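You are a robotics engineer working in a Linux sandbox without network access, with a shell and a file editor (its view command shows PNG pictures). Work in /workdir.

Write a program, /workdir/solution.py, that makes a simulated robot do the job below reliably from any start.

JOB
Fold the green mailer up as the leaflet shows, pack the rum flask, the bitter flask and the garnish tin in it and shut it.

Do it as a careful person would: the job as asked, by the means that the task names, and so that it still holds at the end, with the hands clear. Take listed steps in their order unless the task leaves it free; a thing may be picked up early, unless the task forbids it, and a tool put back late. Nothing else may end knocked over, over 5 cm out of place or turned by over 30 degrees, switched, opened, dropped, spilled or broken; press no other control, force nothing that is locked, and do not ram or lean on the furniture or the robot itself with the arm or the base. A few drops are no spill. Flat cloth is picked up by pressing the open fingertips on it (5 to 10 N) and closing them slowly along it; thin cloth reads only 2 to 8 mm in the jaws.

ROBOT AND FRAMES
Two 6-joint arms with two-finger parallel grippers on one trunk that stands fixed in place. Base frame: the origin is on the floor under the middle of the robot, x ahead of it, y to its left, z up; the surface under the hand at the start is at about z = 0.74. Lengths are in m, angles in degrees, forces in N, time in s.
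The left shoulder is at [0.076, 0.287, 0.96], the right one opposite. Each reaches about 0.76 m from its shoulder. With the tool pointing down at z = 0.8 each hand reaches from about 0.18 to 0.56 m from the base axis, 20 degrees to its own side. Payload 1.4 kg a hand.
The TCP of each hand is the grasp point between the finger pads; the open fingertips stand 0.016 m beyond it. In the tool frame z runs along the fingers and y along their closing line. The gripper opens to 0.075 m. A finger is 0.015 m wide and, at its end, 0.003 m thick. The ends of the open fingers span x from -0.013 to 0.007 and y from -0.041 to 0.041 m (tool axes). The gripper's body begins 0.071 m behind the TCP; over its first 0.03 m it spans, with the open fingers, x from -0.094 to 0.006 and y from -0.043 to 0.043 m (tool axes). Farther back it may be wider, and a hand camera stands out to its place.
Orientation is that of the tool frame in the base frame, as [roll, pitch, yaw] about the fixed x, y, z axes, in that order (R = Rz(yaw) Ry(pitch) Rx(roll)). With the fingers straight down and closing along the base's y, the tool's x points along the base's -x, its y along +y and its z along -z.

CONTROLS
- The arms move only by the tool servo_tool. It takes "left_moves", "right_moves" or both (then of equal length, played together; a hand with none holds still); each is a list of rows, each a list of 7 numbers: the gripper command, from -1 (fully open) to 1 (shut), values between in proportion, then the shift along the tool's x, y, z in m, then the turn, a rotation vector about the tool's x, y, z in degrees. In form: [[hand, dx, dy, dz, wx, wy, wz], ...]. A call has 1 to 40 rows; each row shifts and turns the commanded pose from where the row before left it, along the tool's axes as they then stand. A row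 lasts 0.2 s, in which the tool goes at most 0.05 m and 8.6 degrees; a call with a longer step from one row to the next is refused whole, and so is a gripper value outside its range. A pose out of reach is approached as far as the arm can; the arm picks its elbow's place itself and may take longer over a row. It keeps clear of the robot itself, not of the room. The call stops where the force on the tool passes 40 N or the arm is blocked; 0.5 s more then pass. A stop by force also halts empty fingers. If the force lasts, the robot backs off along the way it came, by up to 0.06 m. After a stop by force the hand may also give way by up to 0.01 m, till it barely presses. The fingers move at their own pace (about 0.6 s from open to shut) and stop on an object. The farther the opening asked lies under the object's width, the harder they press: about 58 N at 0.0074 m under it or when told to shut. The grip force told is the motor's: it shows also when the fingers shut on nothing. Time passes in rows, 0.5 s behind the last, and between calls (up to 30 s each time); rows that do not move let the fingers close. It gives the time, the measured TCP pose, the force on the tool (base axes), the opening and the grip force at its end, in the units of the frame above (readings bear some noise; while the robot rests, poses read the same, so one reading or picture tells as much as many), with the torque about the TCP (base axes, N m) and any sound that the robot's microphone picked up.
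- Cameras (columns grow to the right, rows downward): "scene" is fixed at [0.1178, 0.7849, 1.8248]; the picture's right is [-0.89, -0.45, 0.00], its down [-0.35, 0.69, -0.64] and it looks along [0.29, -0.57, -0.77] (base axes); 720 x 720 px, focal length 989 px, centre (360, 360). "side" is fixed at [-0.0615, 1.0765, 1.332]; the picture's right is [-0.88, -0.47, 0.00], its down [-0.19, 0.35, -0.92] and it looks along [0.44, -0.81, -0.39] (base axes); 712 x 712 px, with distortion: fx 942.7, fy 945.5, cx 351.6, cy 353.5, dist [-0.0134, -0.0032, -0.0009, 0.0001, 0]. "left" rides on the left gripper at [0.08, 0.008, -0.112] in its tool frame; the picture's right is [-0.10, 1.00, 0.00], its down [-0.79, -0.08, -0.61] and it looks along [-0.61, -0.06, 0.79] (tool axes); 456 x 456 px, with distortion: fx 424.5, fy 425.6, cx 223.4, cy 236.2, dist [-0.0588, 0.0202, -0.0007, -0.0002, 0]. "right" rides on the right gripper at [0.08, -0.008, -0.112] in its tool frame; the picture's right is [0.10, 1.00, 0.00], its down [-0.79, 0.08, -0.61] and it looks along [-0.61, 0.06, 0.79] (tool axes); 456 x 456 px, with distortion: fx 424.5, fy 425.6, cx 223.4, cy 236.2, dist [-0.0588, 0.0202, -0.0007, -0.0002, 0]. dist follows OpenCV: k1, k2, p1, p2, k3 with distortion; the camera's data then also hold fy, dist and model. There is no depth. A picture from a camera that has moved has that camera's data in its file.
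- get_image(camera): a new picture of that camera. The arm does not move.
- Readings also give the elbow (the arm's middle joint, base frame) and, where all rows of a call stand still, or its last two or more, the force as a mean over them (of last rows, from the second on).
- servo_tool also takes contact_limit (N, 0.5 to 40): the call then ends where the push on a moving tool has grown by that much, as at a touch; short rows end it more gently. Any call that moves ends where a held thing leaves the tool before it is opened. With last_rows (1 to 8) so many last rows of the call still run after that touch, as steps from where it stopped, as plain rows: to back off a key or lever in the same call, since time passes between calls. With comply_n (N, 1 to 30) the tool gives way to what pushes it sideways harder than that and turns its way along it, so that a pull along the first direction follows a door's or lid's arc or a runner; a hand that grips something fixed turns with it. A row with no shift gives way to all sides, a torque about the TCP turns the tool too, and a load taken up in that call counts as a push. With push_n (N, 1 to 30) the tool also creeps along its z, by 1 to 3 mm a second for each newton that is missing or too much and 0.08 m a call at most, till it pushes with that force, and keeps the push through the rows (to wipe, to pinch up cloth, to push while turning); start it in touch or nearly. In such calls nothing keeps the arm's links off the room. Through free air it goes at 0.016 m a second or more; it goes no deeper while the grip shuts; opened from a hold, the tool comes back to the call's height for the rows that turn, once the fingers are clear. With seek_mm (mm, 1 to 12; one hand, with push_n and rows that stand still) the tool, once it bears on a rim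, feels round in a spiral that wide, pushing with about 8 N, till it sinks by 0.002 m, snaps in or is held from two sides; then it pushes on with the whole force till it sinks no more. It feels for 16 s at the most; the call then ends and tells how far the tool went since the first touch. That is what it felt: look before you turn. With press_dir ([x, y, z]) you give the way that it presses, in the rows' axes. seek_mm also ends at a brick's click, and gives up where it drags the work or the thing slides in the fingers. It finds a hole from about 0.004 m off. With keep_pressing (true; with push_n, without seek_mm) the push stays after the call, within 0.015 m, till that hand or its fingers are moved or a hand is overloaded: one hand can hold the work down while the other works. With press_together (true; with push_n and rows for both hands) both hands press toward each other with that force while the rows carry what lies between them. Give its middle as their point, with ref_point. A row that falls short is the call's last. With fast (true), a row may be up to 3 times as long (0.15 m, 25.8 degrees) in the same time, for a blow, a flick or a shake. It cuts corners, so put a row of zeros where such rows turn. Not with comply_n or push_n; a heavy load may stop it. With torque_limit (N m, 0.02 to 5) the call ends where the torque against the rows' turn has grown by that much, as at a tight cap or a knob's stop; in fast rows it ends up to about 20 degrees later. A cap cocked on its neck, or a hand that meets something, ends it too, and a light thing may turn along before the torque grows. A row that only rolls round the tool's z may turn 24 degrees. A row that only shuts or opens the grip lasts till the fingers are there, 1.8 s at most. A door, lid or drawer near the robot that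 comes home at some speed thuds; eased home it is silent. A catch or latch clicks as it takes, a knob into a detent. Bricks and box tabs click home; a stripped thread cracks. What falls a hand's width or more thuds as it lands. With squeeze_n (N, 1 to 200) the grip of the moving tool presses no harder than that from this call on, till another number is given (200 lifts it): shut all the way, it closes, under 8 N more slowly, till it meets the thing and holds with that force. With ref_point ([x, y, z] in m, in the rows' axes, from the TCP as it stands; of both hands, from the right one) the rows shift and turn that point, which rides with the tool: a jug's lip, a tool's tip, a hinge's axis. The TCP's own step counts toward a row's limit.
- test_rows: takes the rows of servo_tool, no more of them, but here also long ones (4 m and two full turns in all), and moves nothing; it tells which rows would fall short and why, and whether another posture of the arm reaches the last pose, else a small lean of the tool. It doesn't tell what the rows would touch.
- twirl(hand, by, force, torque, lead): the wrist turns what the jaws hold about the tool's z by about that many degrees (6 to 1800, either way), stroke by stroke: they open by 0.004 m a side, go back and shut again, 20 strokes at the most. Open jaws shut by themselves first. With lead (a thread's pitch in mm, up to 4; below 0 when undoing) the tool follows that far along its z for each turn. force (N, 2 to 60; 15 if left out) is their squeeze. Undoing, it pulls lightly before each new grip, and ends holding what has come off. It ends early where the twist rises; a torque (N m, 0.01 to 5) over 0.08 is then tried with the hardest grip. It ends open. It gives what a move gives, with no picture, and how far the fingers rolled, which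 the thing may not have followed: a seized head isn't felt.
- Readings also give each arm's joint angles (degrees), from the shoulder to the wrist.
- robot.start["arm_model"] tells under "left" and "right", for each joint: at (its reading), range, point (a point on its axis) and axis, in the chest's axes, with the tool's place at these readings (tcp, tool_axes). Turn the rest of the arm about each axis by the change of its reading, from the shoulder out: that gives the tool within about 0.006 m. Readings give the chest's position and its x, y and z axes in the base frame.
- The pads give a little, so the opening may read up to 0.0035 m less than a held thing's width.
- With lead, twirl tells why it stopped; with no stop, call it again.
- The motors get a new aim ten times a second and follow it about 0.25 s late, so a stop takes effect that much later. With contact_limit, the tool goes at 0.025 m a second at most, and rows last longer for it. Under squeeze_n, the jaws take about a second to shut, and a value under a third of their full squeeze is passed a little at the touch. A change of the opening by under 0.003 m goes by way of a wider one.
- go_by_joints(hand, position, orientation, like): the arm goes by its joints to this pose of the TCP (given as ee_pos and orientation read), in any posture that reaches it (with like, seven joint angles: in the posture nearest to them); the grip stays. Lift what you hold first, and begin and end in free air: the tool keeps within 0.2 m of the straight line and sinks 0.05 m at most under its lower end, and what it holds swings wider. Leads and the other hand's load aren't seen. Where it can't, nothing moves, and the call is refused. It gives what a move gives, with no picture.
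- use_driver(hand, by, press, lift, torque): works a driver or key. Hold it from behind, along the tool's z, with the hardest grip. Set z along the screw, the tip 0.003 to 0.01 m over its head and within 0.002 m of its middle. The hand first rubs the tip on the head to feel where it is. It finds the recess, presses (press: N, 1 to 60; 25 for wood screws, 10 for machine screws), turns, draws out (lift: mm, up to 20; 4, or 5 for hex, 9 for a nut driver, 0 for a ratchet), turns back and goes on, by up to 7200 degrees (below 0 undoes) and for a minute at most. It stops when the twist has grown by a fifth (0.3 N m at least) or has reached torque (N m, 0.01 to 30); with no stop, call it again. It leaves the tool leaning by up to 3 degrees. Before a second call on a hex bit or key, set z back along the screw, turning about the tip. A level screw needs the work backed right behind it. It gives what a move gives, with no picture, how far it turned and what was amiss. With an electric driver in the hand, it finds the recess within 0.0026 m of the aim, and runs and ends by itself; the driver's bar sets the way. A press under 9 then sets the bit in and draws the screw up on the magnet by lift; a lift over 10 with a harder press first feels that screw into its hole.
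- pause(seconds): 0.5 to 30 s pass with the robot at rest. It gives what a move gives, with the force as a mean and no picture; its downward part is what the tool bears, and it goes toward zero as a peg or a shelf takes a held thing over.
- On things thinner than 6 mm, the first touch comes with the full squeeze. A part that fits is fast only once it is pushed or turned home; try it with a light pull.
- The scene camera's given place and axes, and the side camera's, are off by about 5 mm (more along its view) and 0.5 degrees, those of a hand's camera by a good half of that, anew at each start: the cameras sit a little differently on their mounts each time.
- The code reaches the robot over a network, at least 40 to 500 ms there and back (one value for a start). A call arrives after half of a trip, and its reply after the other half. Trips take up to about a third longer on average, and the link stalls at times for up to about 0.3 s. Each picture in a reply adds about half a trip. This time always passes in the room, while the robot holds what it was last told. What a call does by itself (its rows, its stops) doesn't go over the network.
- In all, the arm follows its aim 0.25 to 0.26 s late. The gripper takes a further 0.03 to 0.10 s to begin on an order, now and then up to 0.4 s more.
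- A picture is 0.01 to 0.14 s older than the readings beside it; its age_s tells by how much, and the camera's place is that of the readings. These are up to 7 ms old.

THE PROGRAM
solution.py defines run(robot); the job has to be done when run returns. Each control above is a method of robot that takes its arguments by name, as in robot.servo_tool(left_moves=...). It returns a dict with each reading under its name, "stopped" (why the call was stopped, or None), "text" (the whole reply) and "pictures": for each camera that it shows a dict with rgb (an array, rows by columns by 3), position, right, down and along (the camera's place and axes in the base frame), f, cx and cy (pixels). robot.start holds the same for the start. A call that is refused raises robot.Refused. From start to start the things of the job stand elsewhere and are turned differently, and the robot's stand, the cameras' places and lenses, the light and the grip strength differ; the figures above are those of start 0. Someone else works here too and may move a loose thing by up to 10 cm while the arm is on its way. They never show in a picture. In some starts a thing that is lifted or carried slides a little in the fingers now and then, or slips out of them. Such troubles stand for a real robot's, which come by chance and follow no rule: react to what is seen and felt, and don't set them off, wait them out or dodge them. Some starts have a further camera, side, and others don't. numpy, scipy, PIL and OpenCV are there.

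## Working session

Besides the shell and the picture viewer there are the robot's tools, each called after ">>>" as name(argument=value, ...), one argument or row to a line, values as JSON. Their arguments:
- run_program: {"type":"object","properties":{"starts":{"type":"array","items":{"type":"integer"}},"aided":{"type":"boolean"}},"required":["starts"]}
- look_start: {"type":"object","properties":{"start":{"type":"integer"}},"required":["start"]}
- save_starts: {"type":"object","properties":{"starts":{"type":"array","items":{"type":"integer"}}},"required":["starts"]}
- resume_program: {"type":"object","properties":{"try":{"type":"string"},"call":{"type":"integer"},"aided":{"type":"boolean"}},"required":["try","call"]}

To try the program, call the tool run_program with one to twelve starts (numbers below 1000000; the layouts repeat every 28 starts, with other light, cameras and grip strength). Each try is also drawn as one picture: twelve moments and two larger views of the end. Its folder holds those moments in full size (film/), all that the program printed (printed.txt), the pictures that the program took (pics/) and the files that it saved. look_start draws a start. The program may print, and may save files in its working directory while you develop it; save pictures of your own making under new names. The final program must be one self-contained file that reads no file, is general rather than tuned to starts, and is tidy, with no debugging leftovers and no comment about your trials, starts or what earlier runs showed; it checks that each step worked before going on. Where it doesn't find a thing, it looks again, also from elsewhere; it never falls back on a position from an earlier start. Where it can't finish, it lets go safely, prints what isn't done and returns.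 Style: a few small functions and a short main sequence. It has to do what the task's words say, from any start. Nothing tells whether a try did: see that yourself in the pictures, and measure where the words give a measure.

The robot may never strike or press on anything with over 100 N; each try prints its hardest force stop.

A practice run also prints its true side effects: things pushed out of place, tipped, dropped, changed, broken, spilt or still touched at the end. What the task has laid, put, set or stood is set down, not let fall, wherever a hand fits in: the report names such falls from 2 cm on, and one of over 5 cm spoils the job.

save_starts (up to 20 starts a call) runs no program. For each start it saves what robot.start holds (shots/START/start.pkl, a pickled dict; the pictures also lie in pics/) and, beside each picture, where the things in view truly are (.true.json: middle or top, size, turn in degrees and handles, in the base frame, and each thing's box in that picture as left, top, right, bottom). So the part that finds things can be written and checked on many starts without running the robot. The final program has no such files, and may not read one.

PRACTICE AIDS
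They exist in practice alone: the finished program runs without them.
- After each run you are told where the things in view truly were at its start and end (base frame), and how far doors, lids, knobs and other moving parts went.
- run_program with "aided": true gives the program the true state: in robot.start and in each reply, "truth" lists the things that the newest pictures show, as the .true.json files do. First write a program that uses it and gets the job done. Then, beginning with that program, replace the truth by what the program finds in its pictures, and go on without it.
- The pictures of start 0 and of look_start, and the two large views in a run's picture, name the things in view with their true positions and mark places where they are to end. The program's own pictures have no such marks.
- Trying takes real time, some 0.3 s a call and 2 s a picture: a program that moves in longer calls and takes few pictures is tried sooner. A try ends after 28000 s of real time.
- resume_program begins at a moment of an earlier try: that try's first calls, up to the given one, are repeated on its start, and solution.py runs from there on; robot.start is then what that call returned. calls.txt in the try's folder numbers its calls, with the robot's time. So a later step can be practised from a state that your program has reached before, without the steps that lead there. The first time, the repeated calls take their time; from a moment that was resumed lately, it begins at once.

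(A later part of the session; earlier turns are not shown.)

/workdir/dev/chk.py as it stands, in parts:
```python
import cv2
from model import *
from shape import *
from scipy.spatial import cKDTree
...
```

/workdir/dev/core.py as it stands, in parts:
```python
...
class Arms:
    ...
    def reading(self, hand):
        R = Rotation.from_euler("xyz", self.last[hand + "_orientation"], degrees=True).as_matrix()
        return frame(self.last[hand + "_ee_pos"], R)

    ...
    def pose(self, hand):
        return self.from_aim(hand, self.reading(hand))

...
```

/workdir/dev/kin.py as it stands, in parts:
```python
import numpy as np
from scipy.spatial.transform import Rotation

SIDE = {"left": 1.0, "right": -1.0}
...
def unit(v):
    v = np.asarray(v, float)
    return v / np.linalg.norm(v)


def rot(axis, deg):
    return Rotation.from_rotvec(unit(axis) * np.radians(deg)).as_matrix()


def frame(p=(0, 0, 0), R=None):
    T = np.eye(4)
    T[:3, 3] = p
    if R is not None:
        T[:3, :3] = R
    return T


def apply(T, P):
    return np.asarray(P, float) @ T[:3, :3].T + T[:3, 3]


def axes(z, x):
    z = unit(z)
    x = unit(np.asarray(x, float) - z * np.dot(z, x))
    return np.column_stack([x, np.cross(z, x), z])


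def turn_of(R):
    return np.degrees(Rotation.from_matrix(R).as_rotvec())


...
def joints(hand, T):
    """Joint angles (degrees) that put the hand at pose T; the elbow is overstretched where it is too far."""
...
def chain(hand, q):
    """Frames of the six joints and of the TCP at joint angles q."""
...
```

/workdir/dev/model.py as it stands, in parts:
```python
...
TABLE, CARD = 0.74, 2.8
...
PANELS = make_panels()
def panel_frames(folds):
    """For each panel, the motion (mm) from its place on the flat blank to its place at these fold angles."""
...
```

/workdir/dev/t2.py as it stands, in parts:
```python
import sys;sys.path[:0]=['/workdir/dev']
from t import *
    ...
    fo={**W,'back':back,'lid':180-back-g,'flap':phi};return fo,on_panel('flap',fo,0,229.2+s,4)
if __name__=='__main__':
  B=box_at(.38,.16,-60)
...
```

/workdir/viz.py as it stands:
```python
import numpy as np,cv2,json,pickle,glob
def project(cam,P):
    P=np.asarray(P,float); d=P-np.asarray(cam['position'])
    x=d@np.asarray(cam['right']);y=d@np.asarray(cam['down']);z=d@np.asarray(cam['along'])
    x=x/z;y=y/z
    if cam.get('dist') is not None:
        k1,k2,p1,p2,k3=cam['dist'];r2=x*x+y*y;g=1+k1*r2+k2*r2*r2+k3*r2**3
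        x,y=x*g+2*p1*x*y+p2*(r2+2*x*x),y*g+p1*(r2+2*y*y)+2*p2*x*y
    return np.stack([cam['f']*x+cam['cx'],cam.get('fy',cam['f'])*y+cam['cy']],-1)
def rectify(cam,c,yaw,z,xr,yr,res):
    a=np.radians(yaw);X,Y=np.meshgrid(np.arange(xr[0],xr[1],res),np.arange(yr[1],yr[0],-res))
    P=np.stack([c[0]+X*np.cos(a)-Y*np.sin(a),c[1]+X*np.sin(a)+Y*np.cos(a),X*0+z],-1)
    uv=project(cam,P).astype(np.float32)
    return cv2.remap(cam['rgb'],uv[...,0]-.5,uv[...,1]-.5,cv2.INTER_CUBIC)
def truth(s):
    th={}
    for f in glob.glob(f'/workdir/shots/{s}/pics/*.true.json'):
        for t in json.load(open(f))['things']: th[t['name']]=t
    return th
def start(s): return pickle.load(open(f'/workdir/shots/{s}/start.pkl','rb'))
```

View /tmp/m.png

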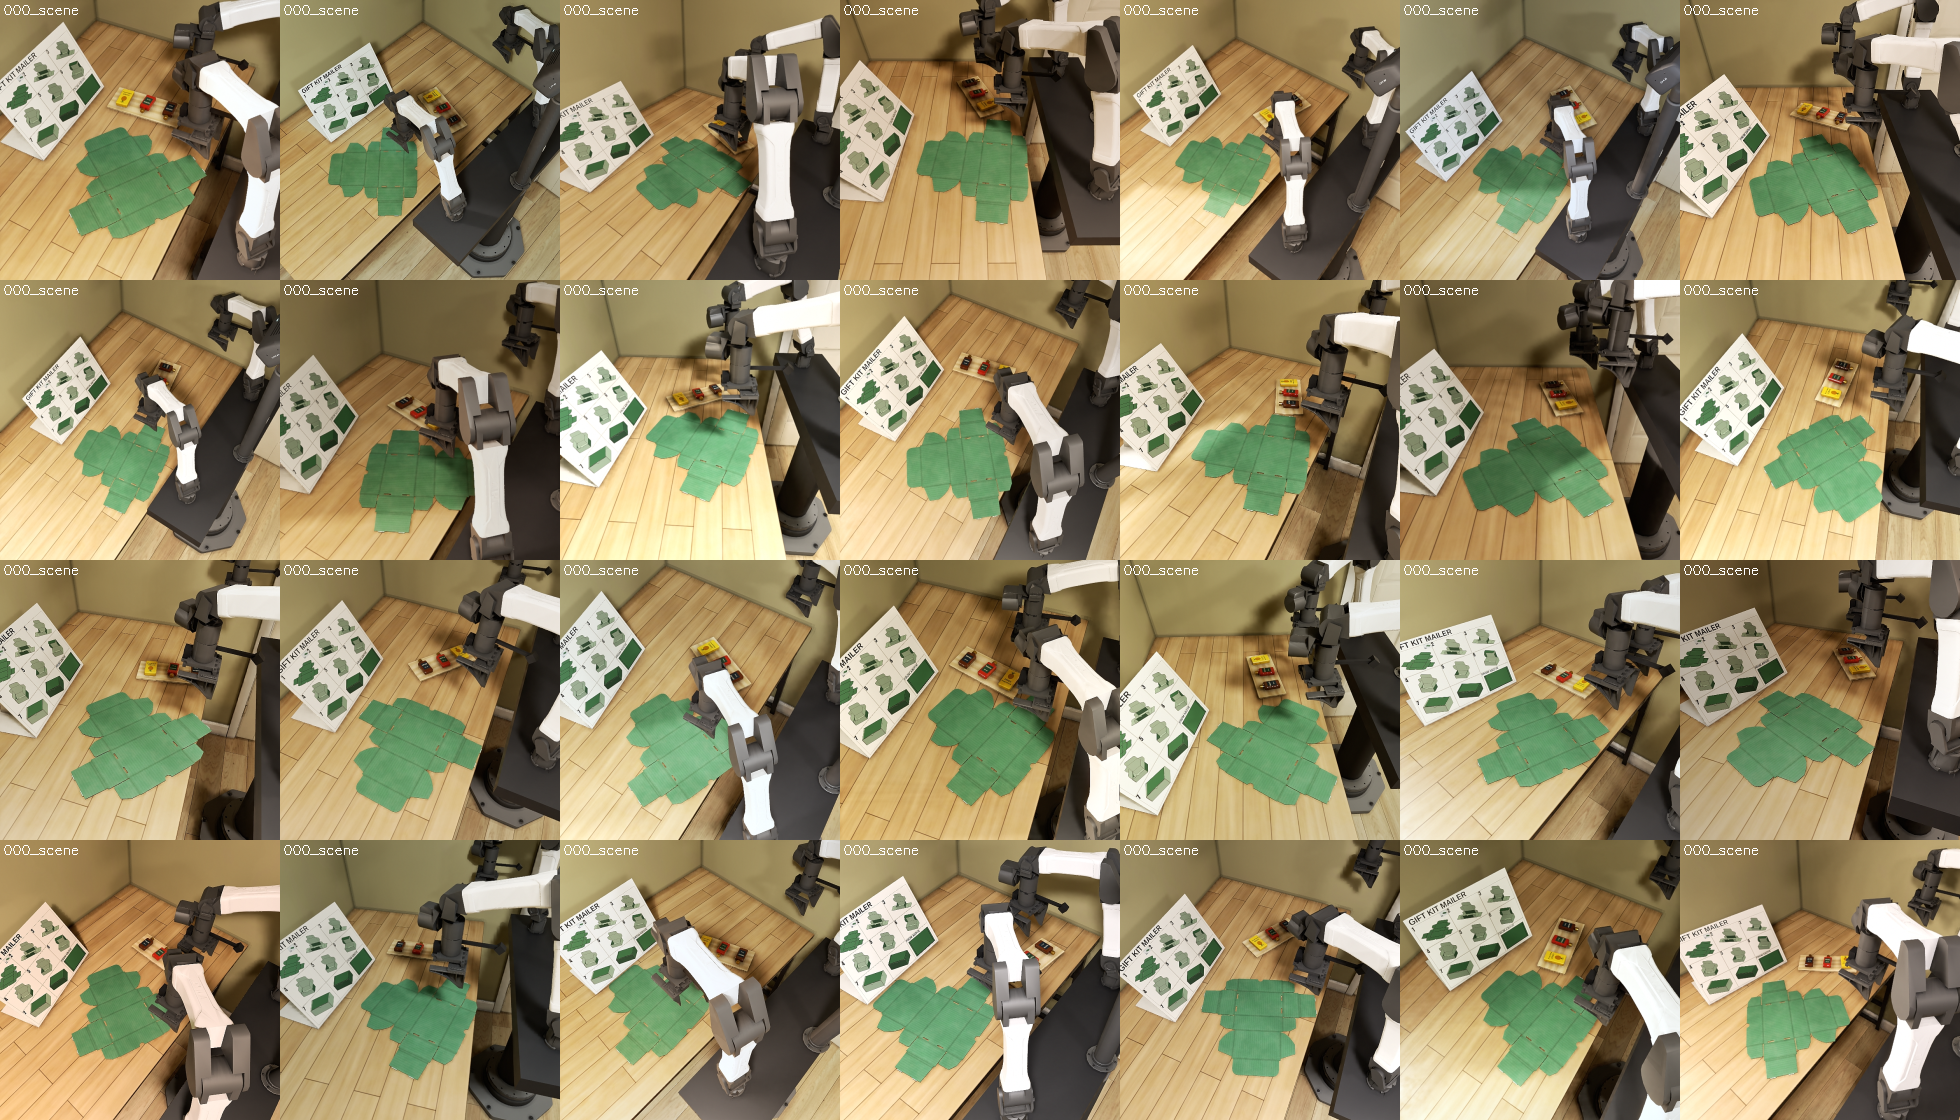

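```bash
cd /workdir; python3 - <<'E'
from viz import *
for s in range(28):
    t=truth(s);m=t['green mailer'];b=t.get('goods board');d=start(s)
    print(s,m['centre'],m['size'],m['yaw'],'|',b and (b['centre'][:2],b['yaw']),'|',[(n[0],t[n]['centre'][:2],int(t[n]['yaw'])) for n in('rum flask','bitter flask','garnish tin') if n in t],'side' in d['pictures'],np.round(d['pictures']['scene']['position'],2), d['left_ee_pos'],d['right_ee_pos'])
E
cd dev; ls /tmp/cal.pkl; python3 cal1.py | cut -c1-260 | head -10
```

```text
0 [0.439, 0.19, 0.741] [0.196, 0.113, 0.003] -125.0 | ([0.59, -0.165], -86.0) | [('r', [0.498, -0.172], 4), ('b', [0.59, -0.165], 0), ('g', [0.682, -0.159], 7)] True [0.12 0.78 1.82] [0.2496, 0.1104, 1.0226] [0.3602, -0.1596, 0.9529]
1 [0.439, 0.292, 0.741] [0.196, 0.113, 0.003] -46.0 | None | [('r', [0.405, -0.092], -15), ('b', [0.494, -0.116], -19), ('g', [0.583, -0.141], -12)] True [-0.25  0.82  2.31] [0.36, 0.2158, 0.9529] [0.3627, -0.4714, 0.9525]
2 [0.461, -0.016, 0.741] [0.196, 0.113, 0.003] -11.0 | ([0.467, -0.258], -116.0) | [('r', [0.384, -0.218], -26), ('b', [0.467, -0.258], -30), ('g', [0.55, -0.298], -23)] True [0.05 0.61 1.4 ] [0.2731, 0.0174, 0.9537] [0.3275, -0.275, 0.9537]
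3 [0.349, 0.117, 0.741] [0.196, 0.113, 0.003] -96.0 | ([0.41, -0.277], 24.0) | [('r', [0.448, -0.361], 114), ('b', [0.41, -0.277], 110), ('g', [0.372, -0.194], 117)] True [0.41 0.64 1.48] [0.272, 0.0293, 0.954] [0.3311, -0.2162, 0.9539]
4 [0.481, 0.122, 0.741] [0.196, 0.113, 0.003] -76.0 | None | [('r', [0.515, -0.404], 73), ('b', [0.542, -0.316], 69), ('g', [0.569, -0.228], 76)] True [-0.2   0.84  2.19] [0.2686, 0.0527, 1.0039] [0.2279, -0.5003, 0.9893]
5 [0.351, 0.167, 0.741] [0.196, 0.113, 0.003] -86.0 | ([0.444, -0.321], 59.0) | [('r', [0.523, -0.368], 149), ('b', [0.444, -0.321], 145), ('g', [0.365, -0.274], 152)] True [-0.15  0.85  2.24] [0.2639, 0.0713, 0.976] [0.2287, -0.5005, 0.9528]
6 [0.396, -0.02, 0.741] [0.196, 0.113, 0.003] -69.0 | ([0.424, -0.388], -116.0) | [('r', [0.341, -0.348], -26), ('b', [0.424, -0.388], -30), ('g', [0.506, -0.429], -23)] True [0.45 0.59 1.4 ] [0.2721, -0.0265, 0.9527] [0.2905, -0.3527, 0.9527]
7 [0.339, 0.252, 0.741] [0.196, 0.113, 0.003] -80.0 | None | [('r', [0.513, -0.299], 100), ('b', [0.496, -0.209], 96), ('g', [0.479, -0.119], 103)] True [-0.11  0.88  2.32] [0.3116, 0.1181, 0.9528] [0.2679, -0.451, 0.9516]
8 [0.469, 0.047, 0.741] [0.196, 0.113, 0.003] 117.0 | None | [('r', [0.662, -0.298], 165), ('b', [0.573, -0.274], 161), ('g', [0.484, -0.25], 168)] True [-0.01  0.74  1.64] [0.2713, 0.0354, 0.9537] [0.222, -0.4996, 0.9944]
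9 [0.444, 0.153, 0.741] [0.196, 0.113, 0.003] -111.0 | ([0.547, -0.164], -62.0) | [('r', [0.465, -0.207], 28), ('b', [0.547, -0.164], 24), ('g', [0.628, -0.121], 31)] True [0.48 0.78 1.39] [0.3595, 0.1655, 0.9536] [0.3618, -0.1604, 0.9536]
10 [0.383, 0.12, 0.741] [0.196, 0.113, 0.003] -52.0 | None | [('r', [0.667, -0.275], -171), ('b', [0.576, -0.289], -175), ('g', [0.485, -0.303], -168)] True [0.22 0.41 1.72] [0.2704, 0.0374, 0.9539] [0.2859, -0.5672, 0.9536]
11 [0.461, 0.036, 0.741] [0.196, 0.113, 0.003] -74.0 | None | [('r', [0.527, -0.25], -66), ('b', [0.564, -0.335], -70), ('g', [0.601, -0.419], -63)] True [0.21 0.61 1.39] [0.2709, 0.0391, 0.9735] [0.2535, -0.5941, 0.9534]
12 [0.47, 0.171, 0.741] [0.196, 0.113, 0.003] -60.0 | ([0.438, -0.213], 15.0) | [('r', [0.461, -0.302], 105), ('b', [0.438, -0.213], 101), ('g', [0.415, -0.124], 108)] True [0.49 0.81 1.35] [0.2613, 0.0789, 0.9886] [0.3152, -0.1125, 0.954]
13 [0.526, 0.268, 0.741] [0.196, 0.113, 0.003] 45.0 | None | [('r', [0.515, -0.189], 81), ('b', [0.529, -0.098], 77), ('g', [0.543, -0.007], 84)] True [0.43 0.75 1.65] [0.2898, 0.1684, 1.0066] [0.2826, -0.4271, 0.9527]
14 [0.475, 0.188, 0.741] [0.196, 0.113, 0.003] -130.0 | None | [('r', [0.391, -0.238], 8), ('b', [0.482, -0.225], 4), ('g', [0.573, -0.213], 11)] True [0.32 0.72 1.45] [0.322, 0.0856, 0.9542] [0.2526, -0.47, 0.9784]
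15 [0.462, 0.293, 0.741] [0.196, 0.113, 0.003] -4.0 | None | [('r', [0.569, -0.016], -128), ('b', [0.512, -0.088], -132), ('g', [0.455, -0.16], -125)] True [0.25 0.78 1.57] [0.282, 0.1799, 1.0021] [0.2891, -0.4152, 0.9511]
16 [0.4, 0.126, 0.741] [0.196, 0.113, 0.003] -111.0 | None | [('r', [0.437, -0.239], -28), ('b', [0.519, -0.281], -32), ('g', [0.6, -0.324], -25)] True [0.09 0.58 1.96] [0.3264, 0.0715, 0.9537] [0.2852, -0.5673, 0.954]
17 [0.386, 0.057, 0.741] [0.196, 0.113, 0.003] -110.0 | ([0.537, -0.226], 75.0) | [('r', [0.626, -0.25], 165), ('b', [0.537, -0.226], 161), ('g', [0.448, -0.203], 168)] True [0.25 0.67 1.88] [0.2708, 0.0364, 0.9981] [0.3544, -0.2218, 0.9537]
18 [0.511, 0.282, 0.741] [0.196, 0.113, 0.003] 147.0 | ([0.501, -0.154], -169.0) | [('r', [0.484, -0.063], -79), ('b', [0.501, -0.154], -83), ('g', [0.518, -0.244], -76)] True [0.56 0.75 1.52] [0.3278, 0.2201, 0.982] [0.3128, -0.117, 0.954]
19 [0.485, 0.241, 0.741] [0.196, 0.113, 0.003] -112.0 | ([0.66, -0.11], 89.0) | [('r', [0.752, -0.112], 179), ('b', [0.66, -0.11], 175), ('g', [0.568, -0.108], -178)] True [0.13 0.71 1.43] [0.305, 0.1359, 0.9809] [0.3189, -0.1006, 0.954]
20 [0.459, 0.158, 0.741] [0.196, 0.113, 0.003] -22.0 | ([0.428, -0.301], 33.0) | [('r', [0.478, -0.378], 123), ('b', [0.428, -0.301], 119), ('g', [0.378, -0.224], 126)] True [0.19 0.79 1.35] [0.2664, 0.0652, 0.9834] [0.3387, -0.2026, 0.9537]
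21 [0.473, 0.105, 0.741] [0.196, 0.113, 0.003] -113.0 | ([0.578, -0.251], 86.0) | [('r', [0.67, -0.257], 176), ('b', [0.578, -0.251], 172), ('g', [0.486, -0.245], 179)] True [0.18 0.38 1.64] [0.2682, 0.0562, 0.9524] [0.3453, -0.192, 0.9526]
22 [0.417, 0.207, 0.741] [0.196, 0.113, 0.003] -105.0 | None | [('r', [0.667, -0.187], 180), ('b', [0.575, -0.186], 176), ('g', [0.483, -0.186], -177)] True [0.34 0.76 1.45] [0.344, 0.1927, 0.9529] [0.2653, -0.4581, 0.9524]
23 [0.43, 0.259, 0.741] [0.196, 0.113, 0.003] -86.0 | None | [('r', [0.396, -0.161], 20), ('b', [0.482, -0.13], 16), ('g', [0.569, -0.098], 23)] True [0.04 0.46 1.66] [0.3196, 0.2319, 1.0031] [0.2788, -0.4317, 0.9517]
24 [0.449, 0.115, 0.741] [0.196, 0.113, 0.003] -84.0 | ([0.383, -0.318], -8.0) | [('r', [0.371, -0.41], 82), ('b', [0.383, -0.318], 78), ('g', [0.396, -0.227], 85)] True [-0.12  0.69  1.84] [0.2673, 0.0551, 1.0094] [0.3494, -0.2425, 0.992]
25 [0.514, 0.134, 0.741] [0.196, 0.113, 0.003] 20.0 | None | [('r', [0.551, -0.317], 60), ('b', [0.597, -0.238], 56), ('g', [0.644, -0.158], 63)] True [0.32 0.61 1.64] [0.3118, 0.1188, 0.9896] [0.2445, -0.4795, 1.0031]
26 [0.434, 0.072, 0.741] [0.196, 0.113, 0.003] -97.0 | None | [('r', [0.603, -0.36], 101), ('b', [0.585, -0.27], 97), ('g', [0.567, -0.18], 104)] True [0.26 0.42 1.64] [0.2687, 0.047, 0.9871] [0.2801, -0.5729, 0.9533]
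27 [0.563, 0.234, 0.741] [0.196, 0.113, 0.003] 140.0 | None | [('r', [0.693, -0.122], -145), ('b', [0.618, -0.175], -149), ('g', [0.543, -0.228], -142)] True [0.09 0.57 1.5 ] [0.256, 0.0949, 1.0035] [0.2679, -0.4502, 0.9955]
/tmp/cal.pkl
off
  26 left rms deg [0.26 0.31 0.15] mm [1.02 1.   1.55] off [ 0.38  0.37 -0.29  0.16  1.23 -0.99] mnt [-0.09  0.13 -0.12] [ 1.21  4.65 -1.08] g [0. 0. 0. 0. 0. 0.] 
  26 right rms deg [0.28 0.34 0.18] mm [1.13 0.8  1.2 ] off [-0.63  1.1  -1.71  2.22 -0.14 -0.96] mnt [ 0.09 -0.04 -0.41] [ 0.7  -4.21  7.24] g [0. 0. 0. 0. 0. 0.] 
  0 left rms deg [0.34 0.39 0.25] mm [2.88 2.49 4.16] off [-0.72  0.67 -0.24  4.89 -0.19 -0.47] mnt [-0.19 -0.33  0.45] [-2.05 -1.51  4.57] g [0. 0. 0. 0. 0. 0.] 
  0 right rms deg [0.36 0.24 0.2 ] mm [1.46 0.93 1.22] off [ 0.51 -0.27  0.94 -2.93 -0.25 -0.5 ] mnt [ 0.05 -0.33 -0.03] [-0.98  2.25  0.2 ] g [0. 0. 0. 0. 0. 0.] 
off+grav
  26 left rms deg [0.26 0.28 0.14] mm [1.08 0.97 1.38] off [ 0.37  0.08  0.69 -0.03  1.22 -1.01] mnt [-0.15  0.11 -0.12] [ 1.2   4.65 -0.81] g [ 0.    0.03 -0.17  0.48 -0.47  0.  ] 
  26 right rms deg [0.3  0.31 0.19] mm [0.73 0.96 1.24] off [-0.6   1.09 -2.65  1.95 -0.13 -0.9 ] mnt [ 0.1  -0.07 -0.42] [ 0.69 -3.84  6.87] g [ 0.   -0.    0.2   0.32 -0.2   0.  ] 
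  0 left rms deg [0.38 0.36 0.27] mm [3.02 2.44 3.82] off [-0.92  2.    0.69  5.3  -0.26 -0.34] mnt [-0.26 -0.28  0.48] [-2.11 -2.42  6.29] g [-0.   -0.09 -0.4   0.42 -1.4   0.  ] 
  0 right rms deg [0.33 0.2  0.2 ] mm [1.39 0.91 1.3 ] off [ 0.36 -1.87  0.05 -2.88 -0.38 -0.54] mnt [ 0.19 -0.35 -0.07] [-0.95  2.23  1.36] g [ 0.    0.09  0.3  -0.28  1.53  0.  ] 
```

```bash
cd /workdir; python3 - <<'E'
from viz import *
ims=[]
for s in (0,1,4,5,9,12,21,23,10,13,19,25):
    d=start(s)
    for c in ('left','right'):
        rgb=d['pictures'][c]['rgb'];f=cv2.GaussianBlur(rgb.astype(np.float32),(0,0),.7)+6
        L=np.log(f[...,1]/f[...,0])
        v=np.clip((L+.4)/1.4*255,0,255).astype(np.uint8)
        if c=='left' or s in(0,9,12,19): ims.append(np.hstack([cv2.resize(rgb[...,::-1],(240,240)),cv2.resize(cv2.applyColorMap(v,cv2.COLORMAP_TURBO),(240,240))]))
cv2.imwrite('/tmp/m.png',np.vstack([np.hstack(ims[i:i+4]) for i in range(0,16,4)]))
for s in range(28):
    d=start(s);o=[]
    for c in('scene','left','right'):
        f=cv2.GaussianBlur(d['pictures'][c]['rgb'].astype(np.float32),(0,0),.7)+6;L=np.log(f[...,1]/f[...,0])
        g=L[L>.2];b=L[L<=.2]
        o.append('%s g%s b%s'%(c[0],np.percentile(g,[3,50]).round(2) if len(g)>3000 else '',np.percentile(b,[50,97]).round(2)))
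    print(s,*o)
E
```

```text
0 s g[0.27 0.37] b[-0.16  0.02] l g[0.26 0.34] b[-0.22 -0.07] r g[0.24 0.4 ] b[-0.27 -0.03]
1 s g[0.29 0.43] b[-0.08  0.02] l g[0.33 0.41] b[-0.15 -0.02] r g b[-0.11  0.  ]
2 s g[0.27 0.41] b[-0.14 -0.02] l g[0.32 0.43] b[-0.13 -0.03] r g[0.29 0.41] b[-0.26 -0.1 ]
3 s g[0.25 0.35] b[-0.19 -0.05] l g[0.31 0.38] b[-0.16 -0.03] r g[0.26 0.4 ] b[-0.25 -0.09]
4 s g[0.22 0.37] b[-0.14 -0.02] l g[0.24 0.37] b[-0.2  -0.05] r g b[-0.25 -0.13]
5 s g[0.26 0.41] b[-0.08  0.02] l g[0.25 0.36] b[-0.18 -0.03] r g b[-0.22 -0.07]
6 s g[0.29 0.39] b[-0.16 -0.03] l g[0.34 0.44] b[-0.08  0.01] r g[0.26 0.42] b[-0.24 -0.07]
7 s g[0.28 0.4 ] b[-0.12 -0.02] l g[0.32 0.4 ] b[-0.17 -0.04] r g b[-0.23 -0.11]
8 s g[0.25 0.36] b[-0.16 -0.02] l g[0.29 0.39] b[-0.19 -0.01] r g b[-0.26 -0.12]
9 s g[0.29 0.42] b[-0.07  0.  ] l g[0.31 0.42] b[-0.07  0.04] r g[0.23 0.49] b[-0.15  0.  ]
10 s g[0.28 0.39] b[-0.14 -0.01] l g[0.31 0.4 ] b[-0.14 -0.03] r g b[-0.26 -0.15]
11 s g[0.29 0.41] b[-0.15 -0.02] l g[0.29 0.4 ] b[-0.16 -0.08] r g b[-0.24 -0.13]
12 s g[0.3  0.41] b[-0.16  0.  ] l g[0.29 0.39] b[-0.24 -0.08] r g[0.24 0.35] b[-0.31 -0.13]
13 s g[0.29 0.41] b[-0.12  0.  ] l g[0.29 0.37] b[-0.2  -0.07] r g b[-0.21 -0.09]
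14 s g[0.27 0.37] b[-0.14 -0.01] l g[0.28 0.36] b[-0.13  0.  ] r g b[-0.21 -0.12]
15 s g[0.3 0.4] b[-0.13 -0.02] l g[0.29 0.37] b[-0.21 -0.07] r g b[-0.24 -0.1 ]
16 s g[0.27 0.36] b[-0.09  0.03] l g[0.26 0.32] b[-0.13  0.03] r g b[-0.15 -0.05]
17 s g[0.3  0.42] b[-0.15 -0.  ] l g[0.32 0.42] b[-0.13 -0.02] r g[0.29 0.4 ] b[-0.23 -0.07]
18 s g[0.29 0.42] b[-0.1   0.01] l g[0.3  0.39] b[-0.1  0. ] r g[0.28 0.4 ] b[-0.22 -0.07]
19 s g[0.29 0.42] b[-0.11  0.01] l g[0.28 0.36] b[-0.16 -0.05] r g[0.26 0.38] b[-0.22 -0.09]
20 s g[0.27 0.38] b[-0.15 -0.01] l g[0.3  0.38] b[-0.22 -0.07] r g[0.23 0.39] b[-0.27 -0.08]
21 s g[0.25 0.36] b[-0.2  -0.07] l g[0.31 0.43] b[-0.17 -0.06] r g[0.3  0.48] b[-0.19 -0.01]
22 s g[0.31 0.48] b[-0.08  0.01] l g[0.36 0.46] b[-0.05  0.02] r g b[-0.16 -0.02]
23 s g[0.25 0.36] b[-0.11  0.02] l g[0.23 0.33] b[-0.17  0.04] r g b[-0.21 -0.11]
24 s g[0.29 0.43] b[-0.09  0.  ] l g[0.31 0.44] b[-0.13 -0.03] r g[0.27 0.51] b[-0.11  0.03]
25 s g[0.31 0.43] b[-0.12 -0.01] l g[0.33 0.41] b[-0.16 -0.05] r g b[-0.17 -0.04]
26 s g[0.29 0.43] b[-0.11  0.02] l g[0.27 0.37] b[-0.22 -0.05] r g b[-0.28 -0.13]
27 s g[0.27 0.38] b[-0.14  0.  ] l g[0.28 0.39] b[-0.21 -0.06] r g b[-0.15 -0.03]
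```

View /tmp/m.png

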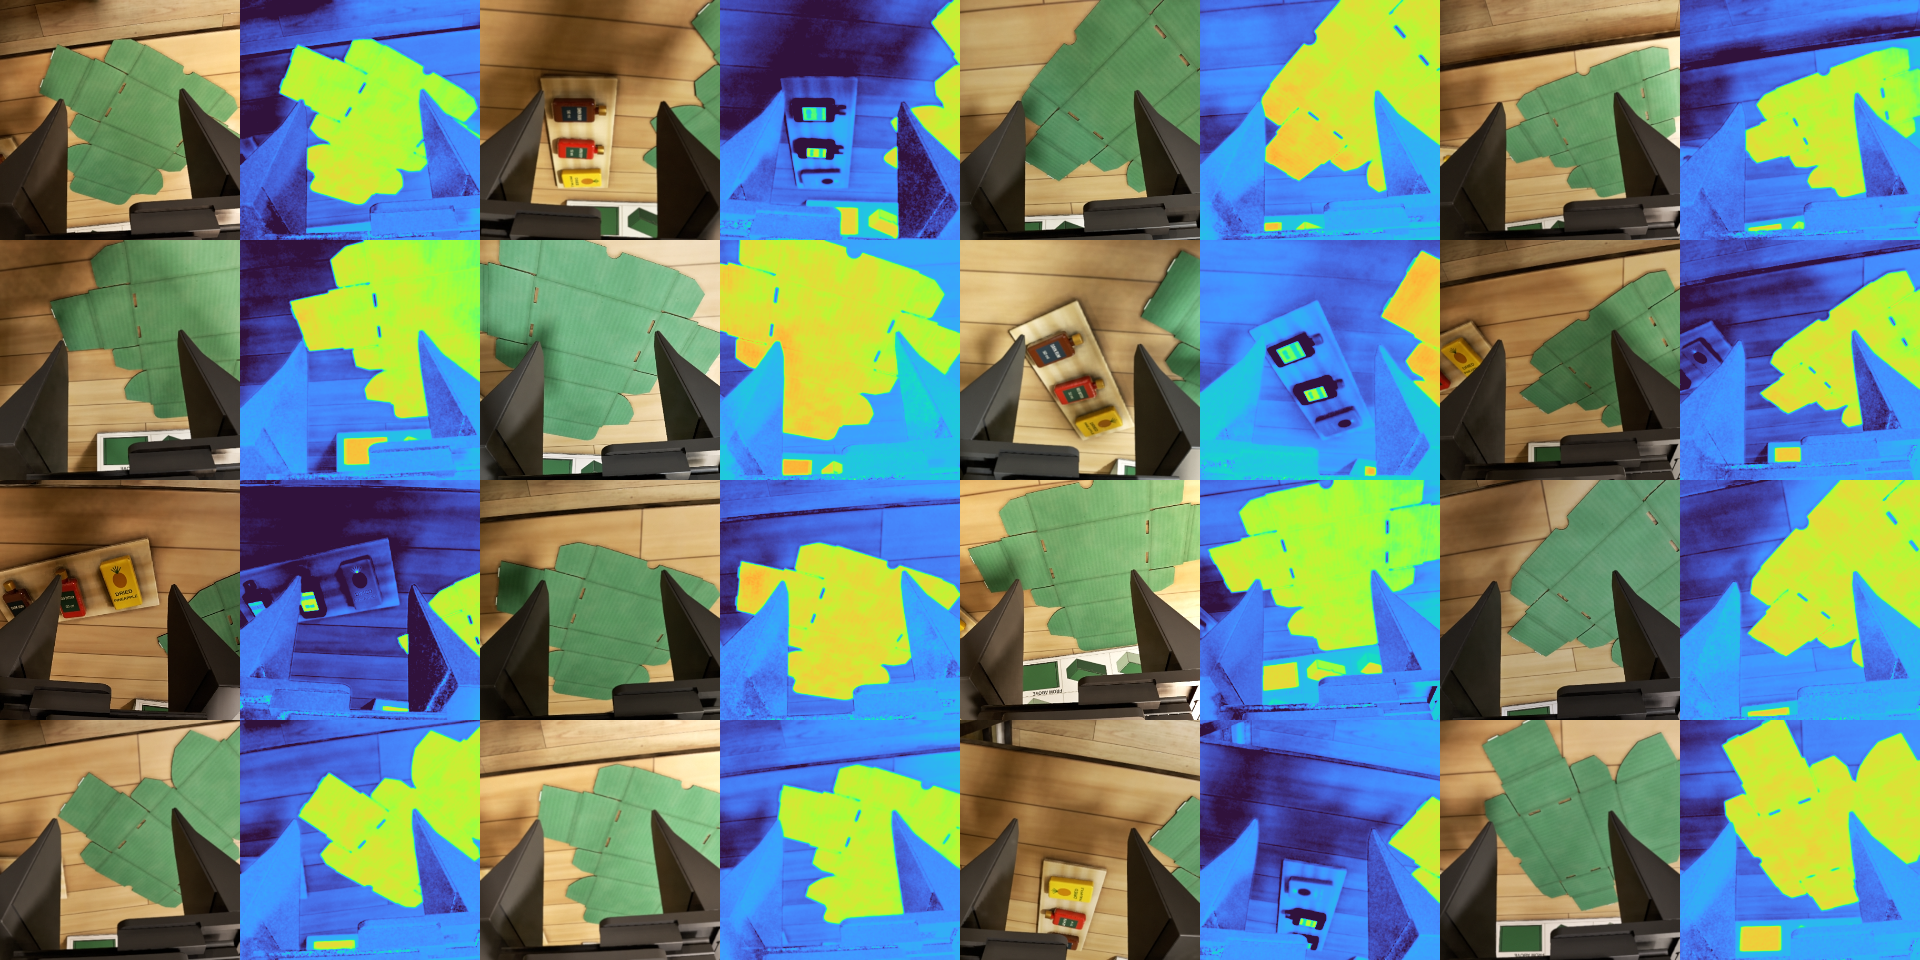

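```bash
cd /workdir; cp -r dev dev_aided; python3 - <<'E'
s=open('dev/kin.py').read()
s=s.replace("import numpy as np\n","import cv2\nimport numpy as np\n",1)
s=s.replace("    return Rotation.from_rotvec(unit(axis) * np.radians(deg)).as_matrix()","    return cv2.Rodrigues(unit(axis) * np.radians(deg))[0]")
s=s.replace("def turn_of(R):",'''def nudge(x):
    """A small motion from a turn (degrees) and a shift (mm)."""
    return frame(x[3:6] / 1000, cv2.Rodrigues(np.radians(x[:3]))[0])


def turn_of(R):''')
open('dev/kin.py','w').write(s)
E
cat > dev/vision.py <<'E'
from itertools import product
from scipy.optimize import least_squares
from core import *

View = namedtuple("View", "rgb green clear K pose noise")
FINGER = np.array([(x, y, z) for z, xs, ys in ((18, (-7, 9), (-2, 6)), (-46, (-91, 9), (-2, 23))) for x in xs for y in ys])
HAND_PARTS = [((-96, 9), (-62, 62), (-46, -75)), ((-78, -10), (-34, 34), (-75, -200)), ((-14, 100), (-24, 24), (-102, -138))]
LINKS = {1: ((-45, 45), (-50, 50), (-40, 300)), 2: ((-45, 285), (-50, 50), (-40, 100)), 3: ((-35, 95), (-42, 42), (-110, 35))}


def dense(outline, spacing=4.0):
    corners = np.c_[outline, np.zeros(len(outline))]
    return np.vstack([np.linspace(a, b, 1 + int(np.linalg.norm(b - a) / spacing), endpoint=False)
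                      for a, b in zip(corners, np.roll(corners, -1, 0))])


RIMS = {name: dense(panel[3]) for name, panel in PANELS.items()}
CUTS = np.cumsum([len(rim) for rim in RIMS.values()])[:-1]


def camera_pose(picture):
    return frame(picture["position"], axes(picture["along"], picture["right"]))


def project(K, pose, points):
    p = (points - pose[:3, 3]) @ pose[:3, :3]
    return np.clip(p[:, :2] / np.maximum(p[:, 2:], 0.01) @ K[:2, :2] + K[:2, 2], -8000, 8000)


def arm_parts(hand, T, width):
    """The corners of convex pieces that enclose an arm whose hand is at T."""
    links = chain(hand, joints(hand, T))
    parts = [(T, (FINGER + Y * width / 2) * (1, s, 1)) for s in (1, -1)] + [(T, list(product(*b))) for b in HAND_PARTS]
    parts += [(links[i], list(product(*b))) for i, b in LINKS.items()]
    return [apply(F, np.array(corners) / 1000) for F, corners in parts]


def make_view(picture, pose, parts, noise):
    """An undistorted picture, with how green each pixel is and where no part of the robot hides the table."""
    K = np.array([[picture["f"], 0, picture["cx"] - 0.5], [0, picture.get("fy") or picture["f"], picture["cy"] - 0.5], Z])
    dist = np.zeros(5) if picture.get("dist") is None else np.array(picture["dist"], float)
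    rgb = cv2.undistort(np.ascontiguousarray(picture["rgb"], np.uint8), K, dist)
    clear = cv2.undistort(np.full(rgb.shape[:2], 255, np.uint8), K, dist) // 255
    for part in parts:
        if ((part - pose[:3, 3]) @ pose[:3, 2]).min() > 0.02:
            cv2.fillConvexPoly(clear, cv2.convexHull(project(K, pose, part).astype(np.int32)), 0)
    clear = cv2.erode(clear, np.ones((7, 7), np.uint8), borderValue=0)
    colour = np.log(cv2.GaussianBlur(rgb.astype(np.float32), (0, 0), 0.7) + 6)
    return View(rgb, np.clip((colour[..., 1] - colour[..., 0] - 0.08) / 0.14, 0, 1), clear, K, pose, noise)


def rims(B, folds):
    """Points along all panels' outlines, and each one's offset to a face of its panel."""
    frames = panel_frames(folds)
    points = np.vstack([apply(frames[name], rim) for name, rim in RIMS.items()])
    faces = np.vstack([np.tile(frames[name][:3, 2] * CARD / 2, (len(rim), 1)) for name, rim in RIMS.items()])
    return apply(B, points / 1000), faces @ B[:3, :3].T / 1000


def drawn(view, pixels):
    mask = np.zeros(view.green.shape, np.uint8)
    for outline in np.split(pixels, CUTS):
        cv2.fillPoly(mask, [np.round(outline * 8).astype(np.int32)], 1, shift=3)
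    return mask.astype(np.float32)


def edge_gaps(view, pixels, reach):
    """The outline points on the mailer's silhouette, their outward normals, and how far out the green really ends."""
    tangent = np.vstack([np.roll(p, -1, 0) - np.roll(p, 1, 0) for p in np.split(pixels, CUTS)])
    normal = tangent[:, ::-1] * (1, -1) / (np.linalg.norm(tangent, axis=1, keepdims=True) + 1e-9)
    mask = drawn(view, pixels)

    def sample(image, steps):
        spots = (pixels[:, None] + normal[:, None] * steps[:, None]).astype(np.float32)
        return cv2.remap(image, spots, None, cv2.INTER_LINEAR)
    outward = sample(mask, np.array([-2.0, 2.0])) @ (1, -1)
    steps = np.arange(-reach, reach + 1.0)
    clear = sample(view.clear.astype(np.float32), steps) > 0.99
    used = np.flatnonzero((abs(outward) > 0.9) & clear[:, reach - 3:reach + 4].all(1))
    gaps = (sample(view.green - mask, steps) * clear).sum(1) + 0.5
    return used, (normal * np.sign(outward)[:, None])[used], gaps[used]


Fit = namedtuple("Fit", "B folds poses spread share count information")


def fit(views, B, folds, slack, reaches):
    """Moves the mailer, its folds and the cameras till its silhouette lies on the green's edge in all views.

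    slack is how far off each may be: {"place": mm, "yaw": degrees, fold: degrees}."""
    names = [name for name in slack if name in PANELS]
    n = 3 + len(names)
    prior = np.r_[[slack["place"]] * 2, slack["yaw"], [slack[name] for name in names],
                  np.ravel([[v.noise[0]] * 3 + [v.noise[1]] * 3 + [0.5] for v in views])]
    mailer = lambda x: (B @ nudge(np.array([0, 0, x[2], x[0], x[1], 0])),
                        {**folds, **{name: folds[name] + d for name, d in zip(names, x[3:])}})

    def pixels(view, shape, y):
        (points, faces), pose = shape, view.pose @ nudge(y)
        near = np.sign(((view.pose[:3, 3] - points) * faces).sum(1, keepdims=True))
        return project(view.K, pose, points + near * faces)
    x = np.zeros(len(prior))
    for reach in reaches:
        shape, shapes = rims(*mailer(x)), [rims(*mailer(x + d)) for d in np.eye(len(x))[:n] * 0.01]
        information, pull, errors = np.diag(prior ** -2.0), -x / prior ** 2, []
        for i, view in enumerate(views):
            own = np.arange(7) + n + 7 * i
            now = pixels(view, shape, x[own])
            used, normal, gaps = edge_gaps(view, now, reach)
            moved = [pixels(view, s, x[own]) for s in shapes] + [pixels(view, shape, x[own] + d) for d in np.eye(7)[:6] * 0.01]
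            J = np.zeros((len(used), len(x)))
            J[:, np.r_[:n, own]] = np.array([((p - now)[used] * normal).sum(1) * 100 for p in moved] + [np.ones(len(used))]).T
            error = gaps - x[own[6]]
            weight = 1 / (1 + (3 * error / reach) ** 2) ** (2 if reach < 6 else 1) / max(4.0, reach)
            information, pull = information + J.T * weight @ J, pull + J.T * weight @ error
            errors += list(abs(error))
        x = x + np.linalg.solve(information, pull)
    spread = dict(zip(["x", "y", "yaw"] + names, np.sqrt(np.diag(np.linalg.inv(information)))))
    poses = [view.pose @ nudge(y) for view, y in zip(views, x[n:].reshape(-1, 7))]
    return Fit(*mailer(x), poses, spread, np.mean(np.array(errors + [9]) < 1.5), len(errors), information[n:n + 6, n:n + 6])
E
cat > dev/vt.py <<'E'
import sys,time;sys.path[:0]=['/workdir','/workdir/dev']
import viz,pickle
from vision import *
def reading(st,h): return frame(st[h+'_ee_pos'],Rotation.from_euler('xyz',st[h+'_orientation'],degrees=True).as_matrix())
def show(v,f=None,i=0,size=456):
    im=v.rgb[...,::-1].copy();im[v.clear==0]=im[v.clear==0]*.6+(60,0,60)
    if f is not None:
        P,F=rims(f.B,f.folds);pose=f.poses[i];u=project(v.K,pose,P+np.sign(((pose[:3,3]-P)*F).sum(1,keepdims=True))*F);used,n,g=edge_gaps(v,u,3)
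        for p,e in zip(u[used],g): cv2.circle(im,tuple(np.round(p*8).astype(int)),8,(255,255,0) if abs(e)<1.5 else (0,0,255),-1,cv2.LINE_AA,3)
    return cv2.resize(im,(size,size),interpolation=cv2.INTER_AREA)
def sheet(ims,cols,out='/tmp/m.png'):
    ims=ims+[ims[0]*0]*(-len(ims)%cols);cv2.imwrite(out,np.vstack([np.hstack(ims[i:i+cols]) for i in range(0,len(ims),cols)]))
FLAT=dict.fromkeys(PANELS,0.0)
if __name__=='__main__':
    ims=[]
    for s in range(28):
        d=viz.start(s);m=viz.truth(s)['green mailer'];B=frame([*m['centre'][:2],.74],rot(Z,m['yaw']))
        parts=sum([arm_parts(h,reading(d,h),75) for h in SIDE],[]);o=[s]
        for c,noise in(('scene',(.5,5)),('left',(3,10))):
            t=time.time();p=d['pictures'][c];v=make_view(p,camera_pose(p),parts,noise);f=fit([v],B,FLAT,{'place':.01,'yaw':.01},(40,40,30,20,12,8,5,3,3,3))
            e=np.linalg.inv(v.pose)@f.poses[0];o+=[c,f.count,round(f.share,2),turn_of(e[:3,:3]).round(1),(e[:3,3]*1000).round(),'%.2fs'%(time.time()-t)]
            if s in(0,1,2,4,5,23): ims.append(show(v,f))
        print(*o)
    sheet(ims,4)
E
python3 dev/vt.py
```

```text
0 scene 476 0.95 [-0.  -0.3  0.5] [-8. -5.  4.] 0.34s left 218 0.55 [1.4 1.2 1.8] [13. -8. -5.] 0.22s
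1 scene 372 0.99 [ 0.1 -0.3 -0.4] [-1. -1.  3.] 0.20s left 97 0.67 [ 2.9  1.  -1. ] [-0. -3. -1.] 0.17s
2 scene 430 0.99 [0.2 0.4 0.1] [-2.  1. -4.] 0.21s left 174 0.78 [ 2.1 -0.1  3.5] [11.  6. -2.] 0.24s
3 scene 474 0.98 [-0.1  0.1 -0.4] [-1.  0. -8.] 0.25s left 162 0.78 [-0.3 -0.1  2.3] [-2. -3.  1.] 0.23s
4 scene 424 0.99 [-0.2  0.1 -0.4] [-0.  2. -3.] 0.25s left 166 0.83 [-0.5 -0.4  2.5] [ 1. -2. -5.] 0.17s
5 scene 341 0.99 [ 0.3 -0.3 -0.2] [-2. -1.  0.] 0.20s left 160 0.82 [-1.6 -1.9 -0.7] [-9. -4. -3.] 0.18s
6 scene 483 0.96 [0.  0.3 0.1] [ 6.  1. -4.] 0.20s left 201 0.59 [-0.3  2.3  1.5] [2. 8. 2.] 0.17s
7 scene 354 0.99 [ 0.2 -0.8 -0.9] [-1.  0. -3.] 0.20s left 175 0.74 [-0.5  2.5 -5.9] [-3. -2. -3.] 0.19s
8 scene 357 0.95 [0.3 0.  0.1] [ 5.  1. -6.] 0.19s left 101 0.87 [-0.9  2.8 -2.9] [-2. -5. -0.] 0.27s
9 scene 439 0.96 [-0.1 -0.1  0.1] [-6.  5.  1.] 0.26s left 190 0.72 [ 2.4  0.6 -0.8] [ 4.  6. -0.] 0.17s
10 scene 428 0.95 [ 0.2  0.4 -0.3] [ 3.  0. -7.] 0.27s left 109 0.74 [ 1.1 -0.9  3.7] [5. 1. 3.] 0.30s
11 scene 486 0.96 [ 0.4 -0.4  0.2] [  4.  -1. -10.] 0.34s left 142 0.86 [-0.3  1.1 -0.8] [-2. -1.  0.] 0.19s
12 scene 480 0.95 [-0.2 -0.   0.5] [-6.  0.  8.] 0.29s left 156 0.83 [-0.9 -1.2  3. ] [ 0.  3. -8.] 0.29s
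13 scene 465 0.98 [ 0.1  0.1 -0.5] [ 1. -0.  0.] 0.34s left 209 0.8 [3.5 2.1 3. ] [5. 9. 3.] 0.21s
14 scene 483 0.96 [ 0.1 -0.1 -0.1] [-5. -3.  1.] 0.21s left 195 0.73 [-2.3 -1.3 -1.5] [-3. -5.  4.] 0.17s
15 scene 478 0.96 [0.4 0.3 0. ] [-1. -3.  2.] 0.20s left 175 0.66 [-3.9 -2.8  6.8] [  8. -10.  -3.] 0.20s
16 scene 314 0.95 [ 0.2  0.2 -0. ] [-0. -1. -2.] 0.32s left 74 0.6 [-0.6  0.9 -0.3] [-1. -4.  5.] 0.31s
17 scene 425 0.93 [0.4 0.2 0.4] [-1. -0. -1.] 0.35s left 215 0.82 [-0.1  3.6 -1.2] [-5.  2.  1.] 0.30s
18 scene 479 0.96 [-0.2  0.1  0.2] [ 2. -1. -2.] 0.31s left 224 0.81 [ 0.8  1.6 -2.9] [-0.  2. -6.] 0.17s
19 scene 469 0.96 [-0.1  0.3 -0.1] [-0. -4.  5.] 0.19s left 175 0.8 [2.1 0.6 0.8] [ 3.  4. -4.] 0.17s
20 scene 470 0.97 [-0. -0.  0.] [ 2. -0.  2.] 0.30s left 150 0.77 [-1.5  0.1 -0. ] [ 1. -1. -1.] 0.28s
21 scene 377 0.99 [-0.   0.1  0.3] [-1. -1. -2.] 0.36s left 138 0.86 [0.5 2.9 0.2] [-4.  1.  5.] 0.23s
22 scene 446 0.96 [ 0.6 -0.4  0.5] [ -0.  -0. -10.] 0.26s left 118 0.5 [-1.1  0.8 -0.9] [-1.  1. -4.] 0.25s
23 scene 296 0.97 [-0.2  0.   0.4] [-2.  0.  0.] 0.26s left 243 0.85 [-3.1  0.4  1.3] [-2. -7. -6.] 0.28s
24 scene 407 0.96 [ 0.5  0.2 -0.2] [-2. -3.  2.] 0.25s left 185 0.84 [-0.2  0.9 -2.1] [-0. -0. -7.] 0.28s
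25 scene 438 0.99 [-0.1  0.2 -0.4] [ 2. -3.  0.] 0.34s left 211 0.79 [-0.8  1.4 -2.1] [ 4. -2.  2.] 0.31s
26 scene 411 0.96 [-0.4  0.3  0.7] [-4.  2. -0.] 0.34s left 225 0.85 [-0.5  0.4  1.9] [ 1.  6. -0.] 0.30s
27 scene 475 0.99 [0.  0.4 0.6] [ 3.  2. -2.] 0.34s left 187 0.93 [-2.8  0.1 -2.1] [ -2. -11.  -5.] 0.19s
```

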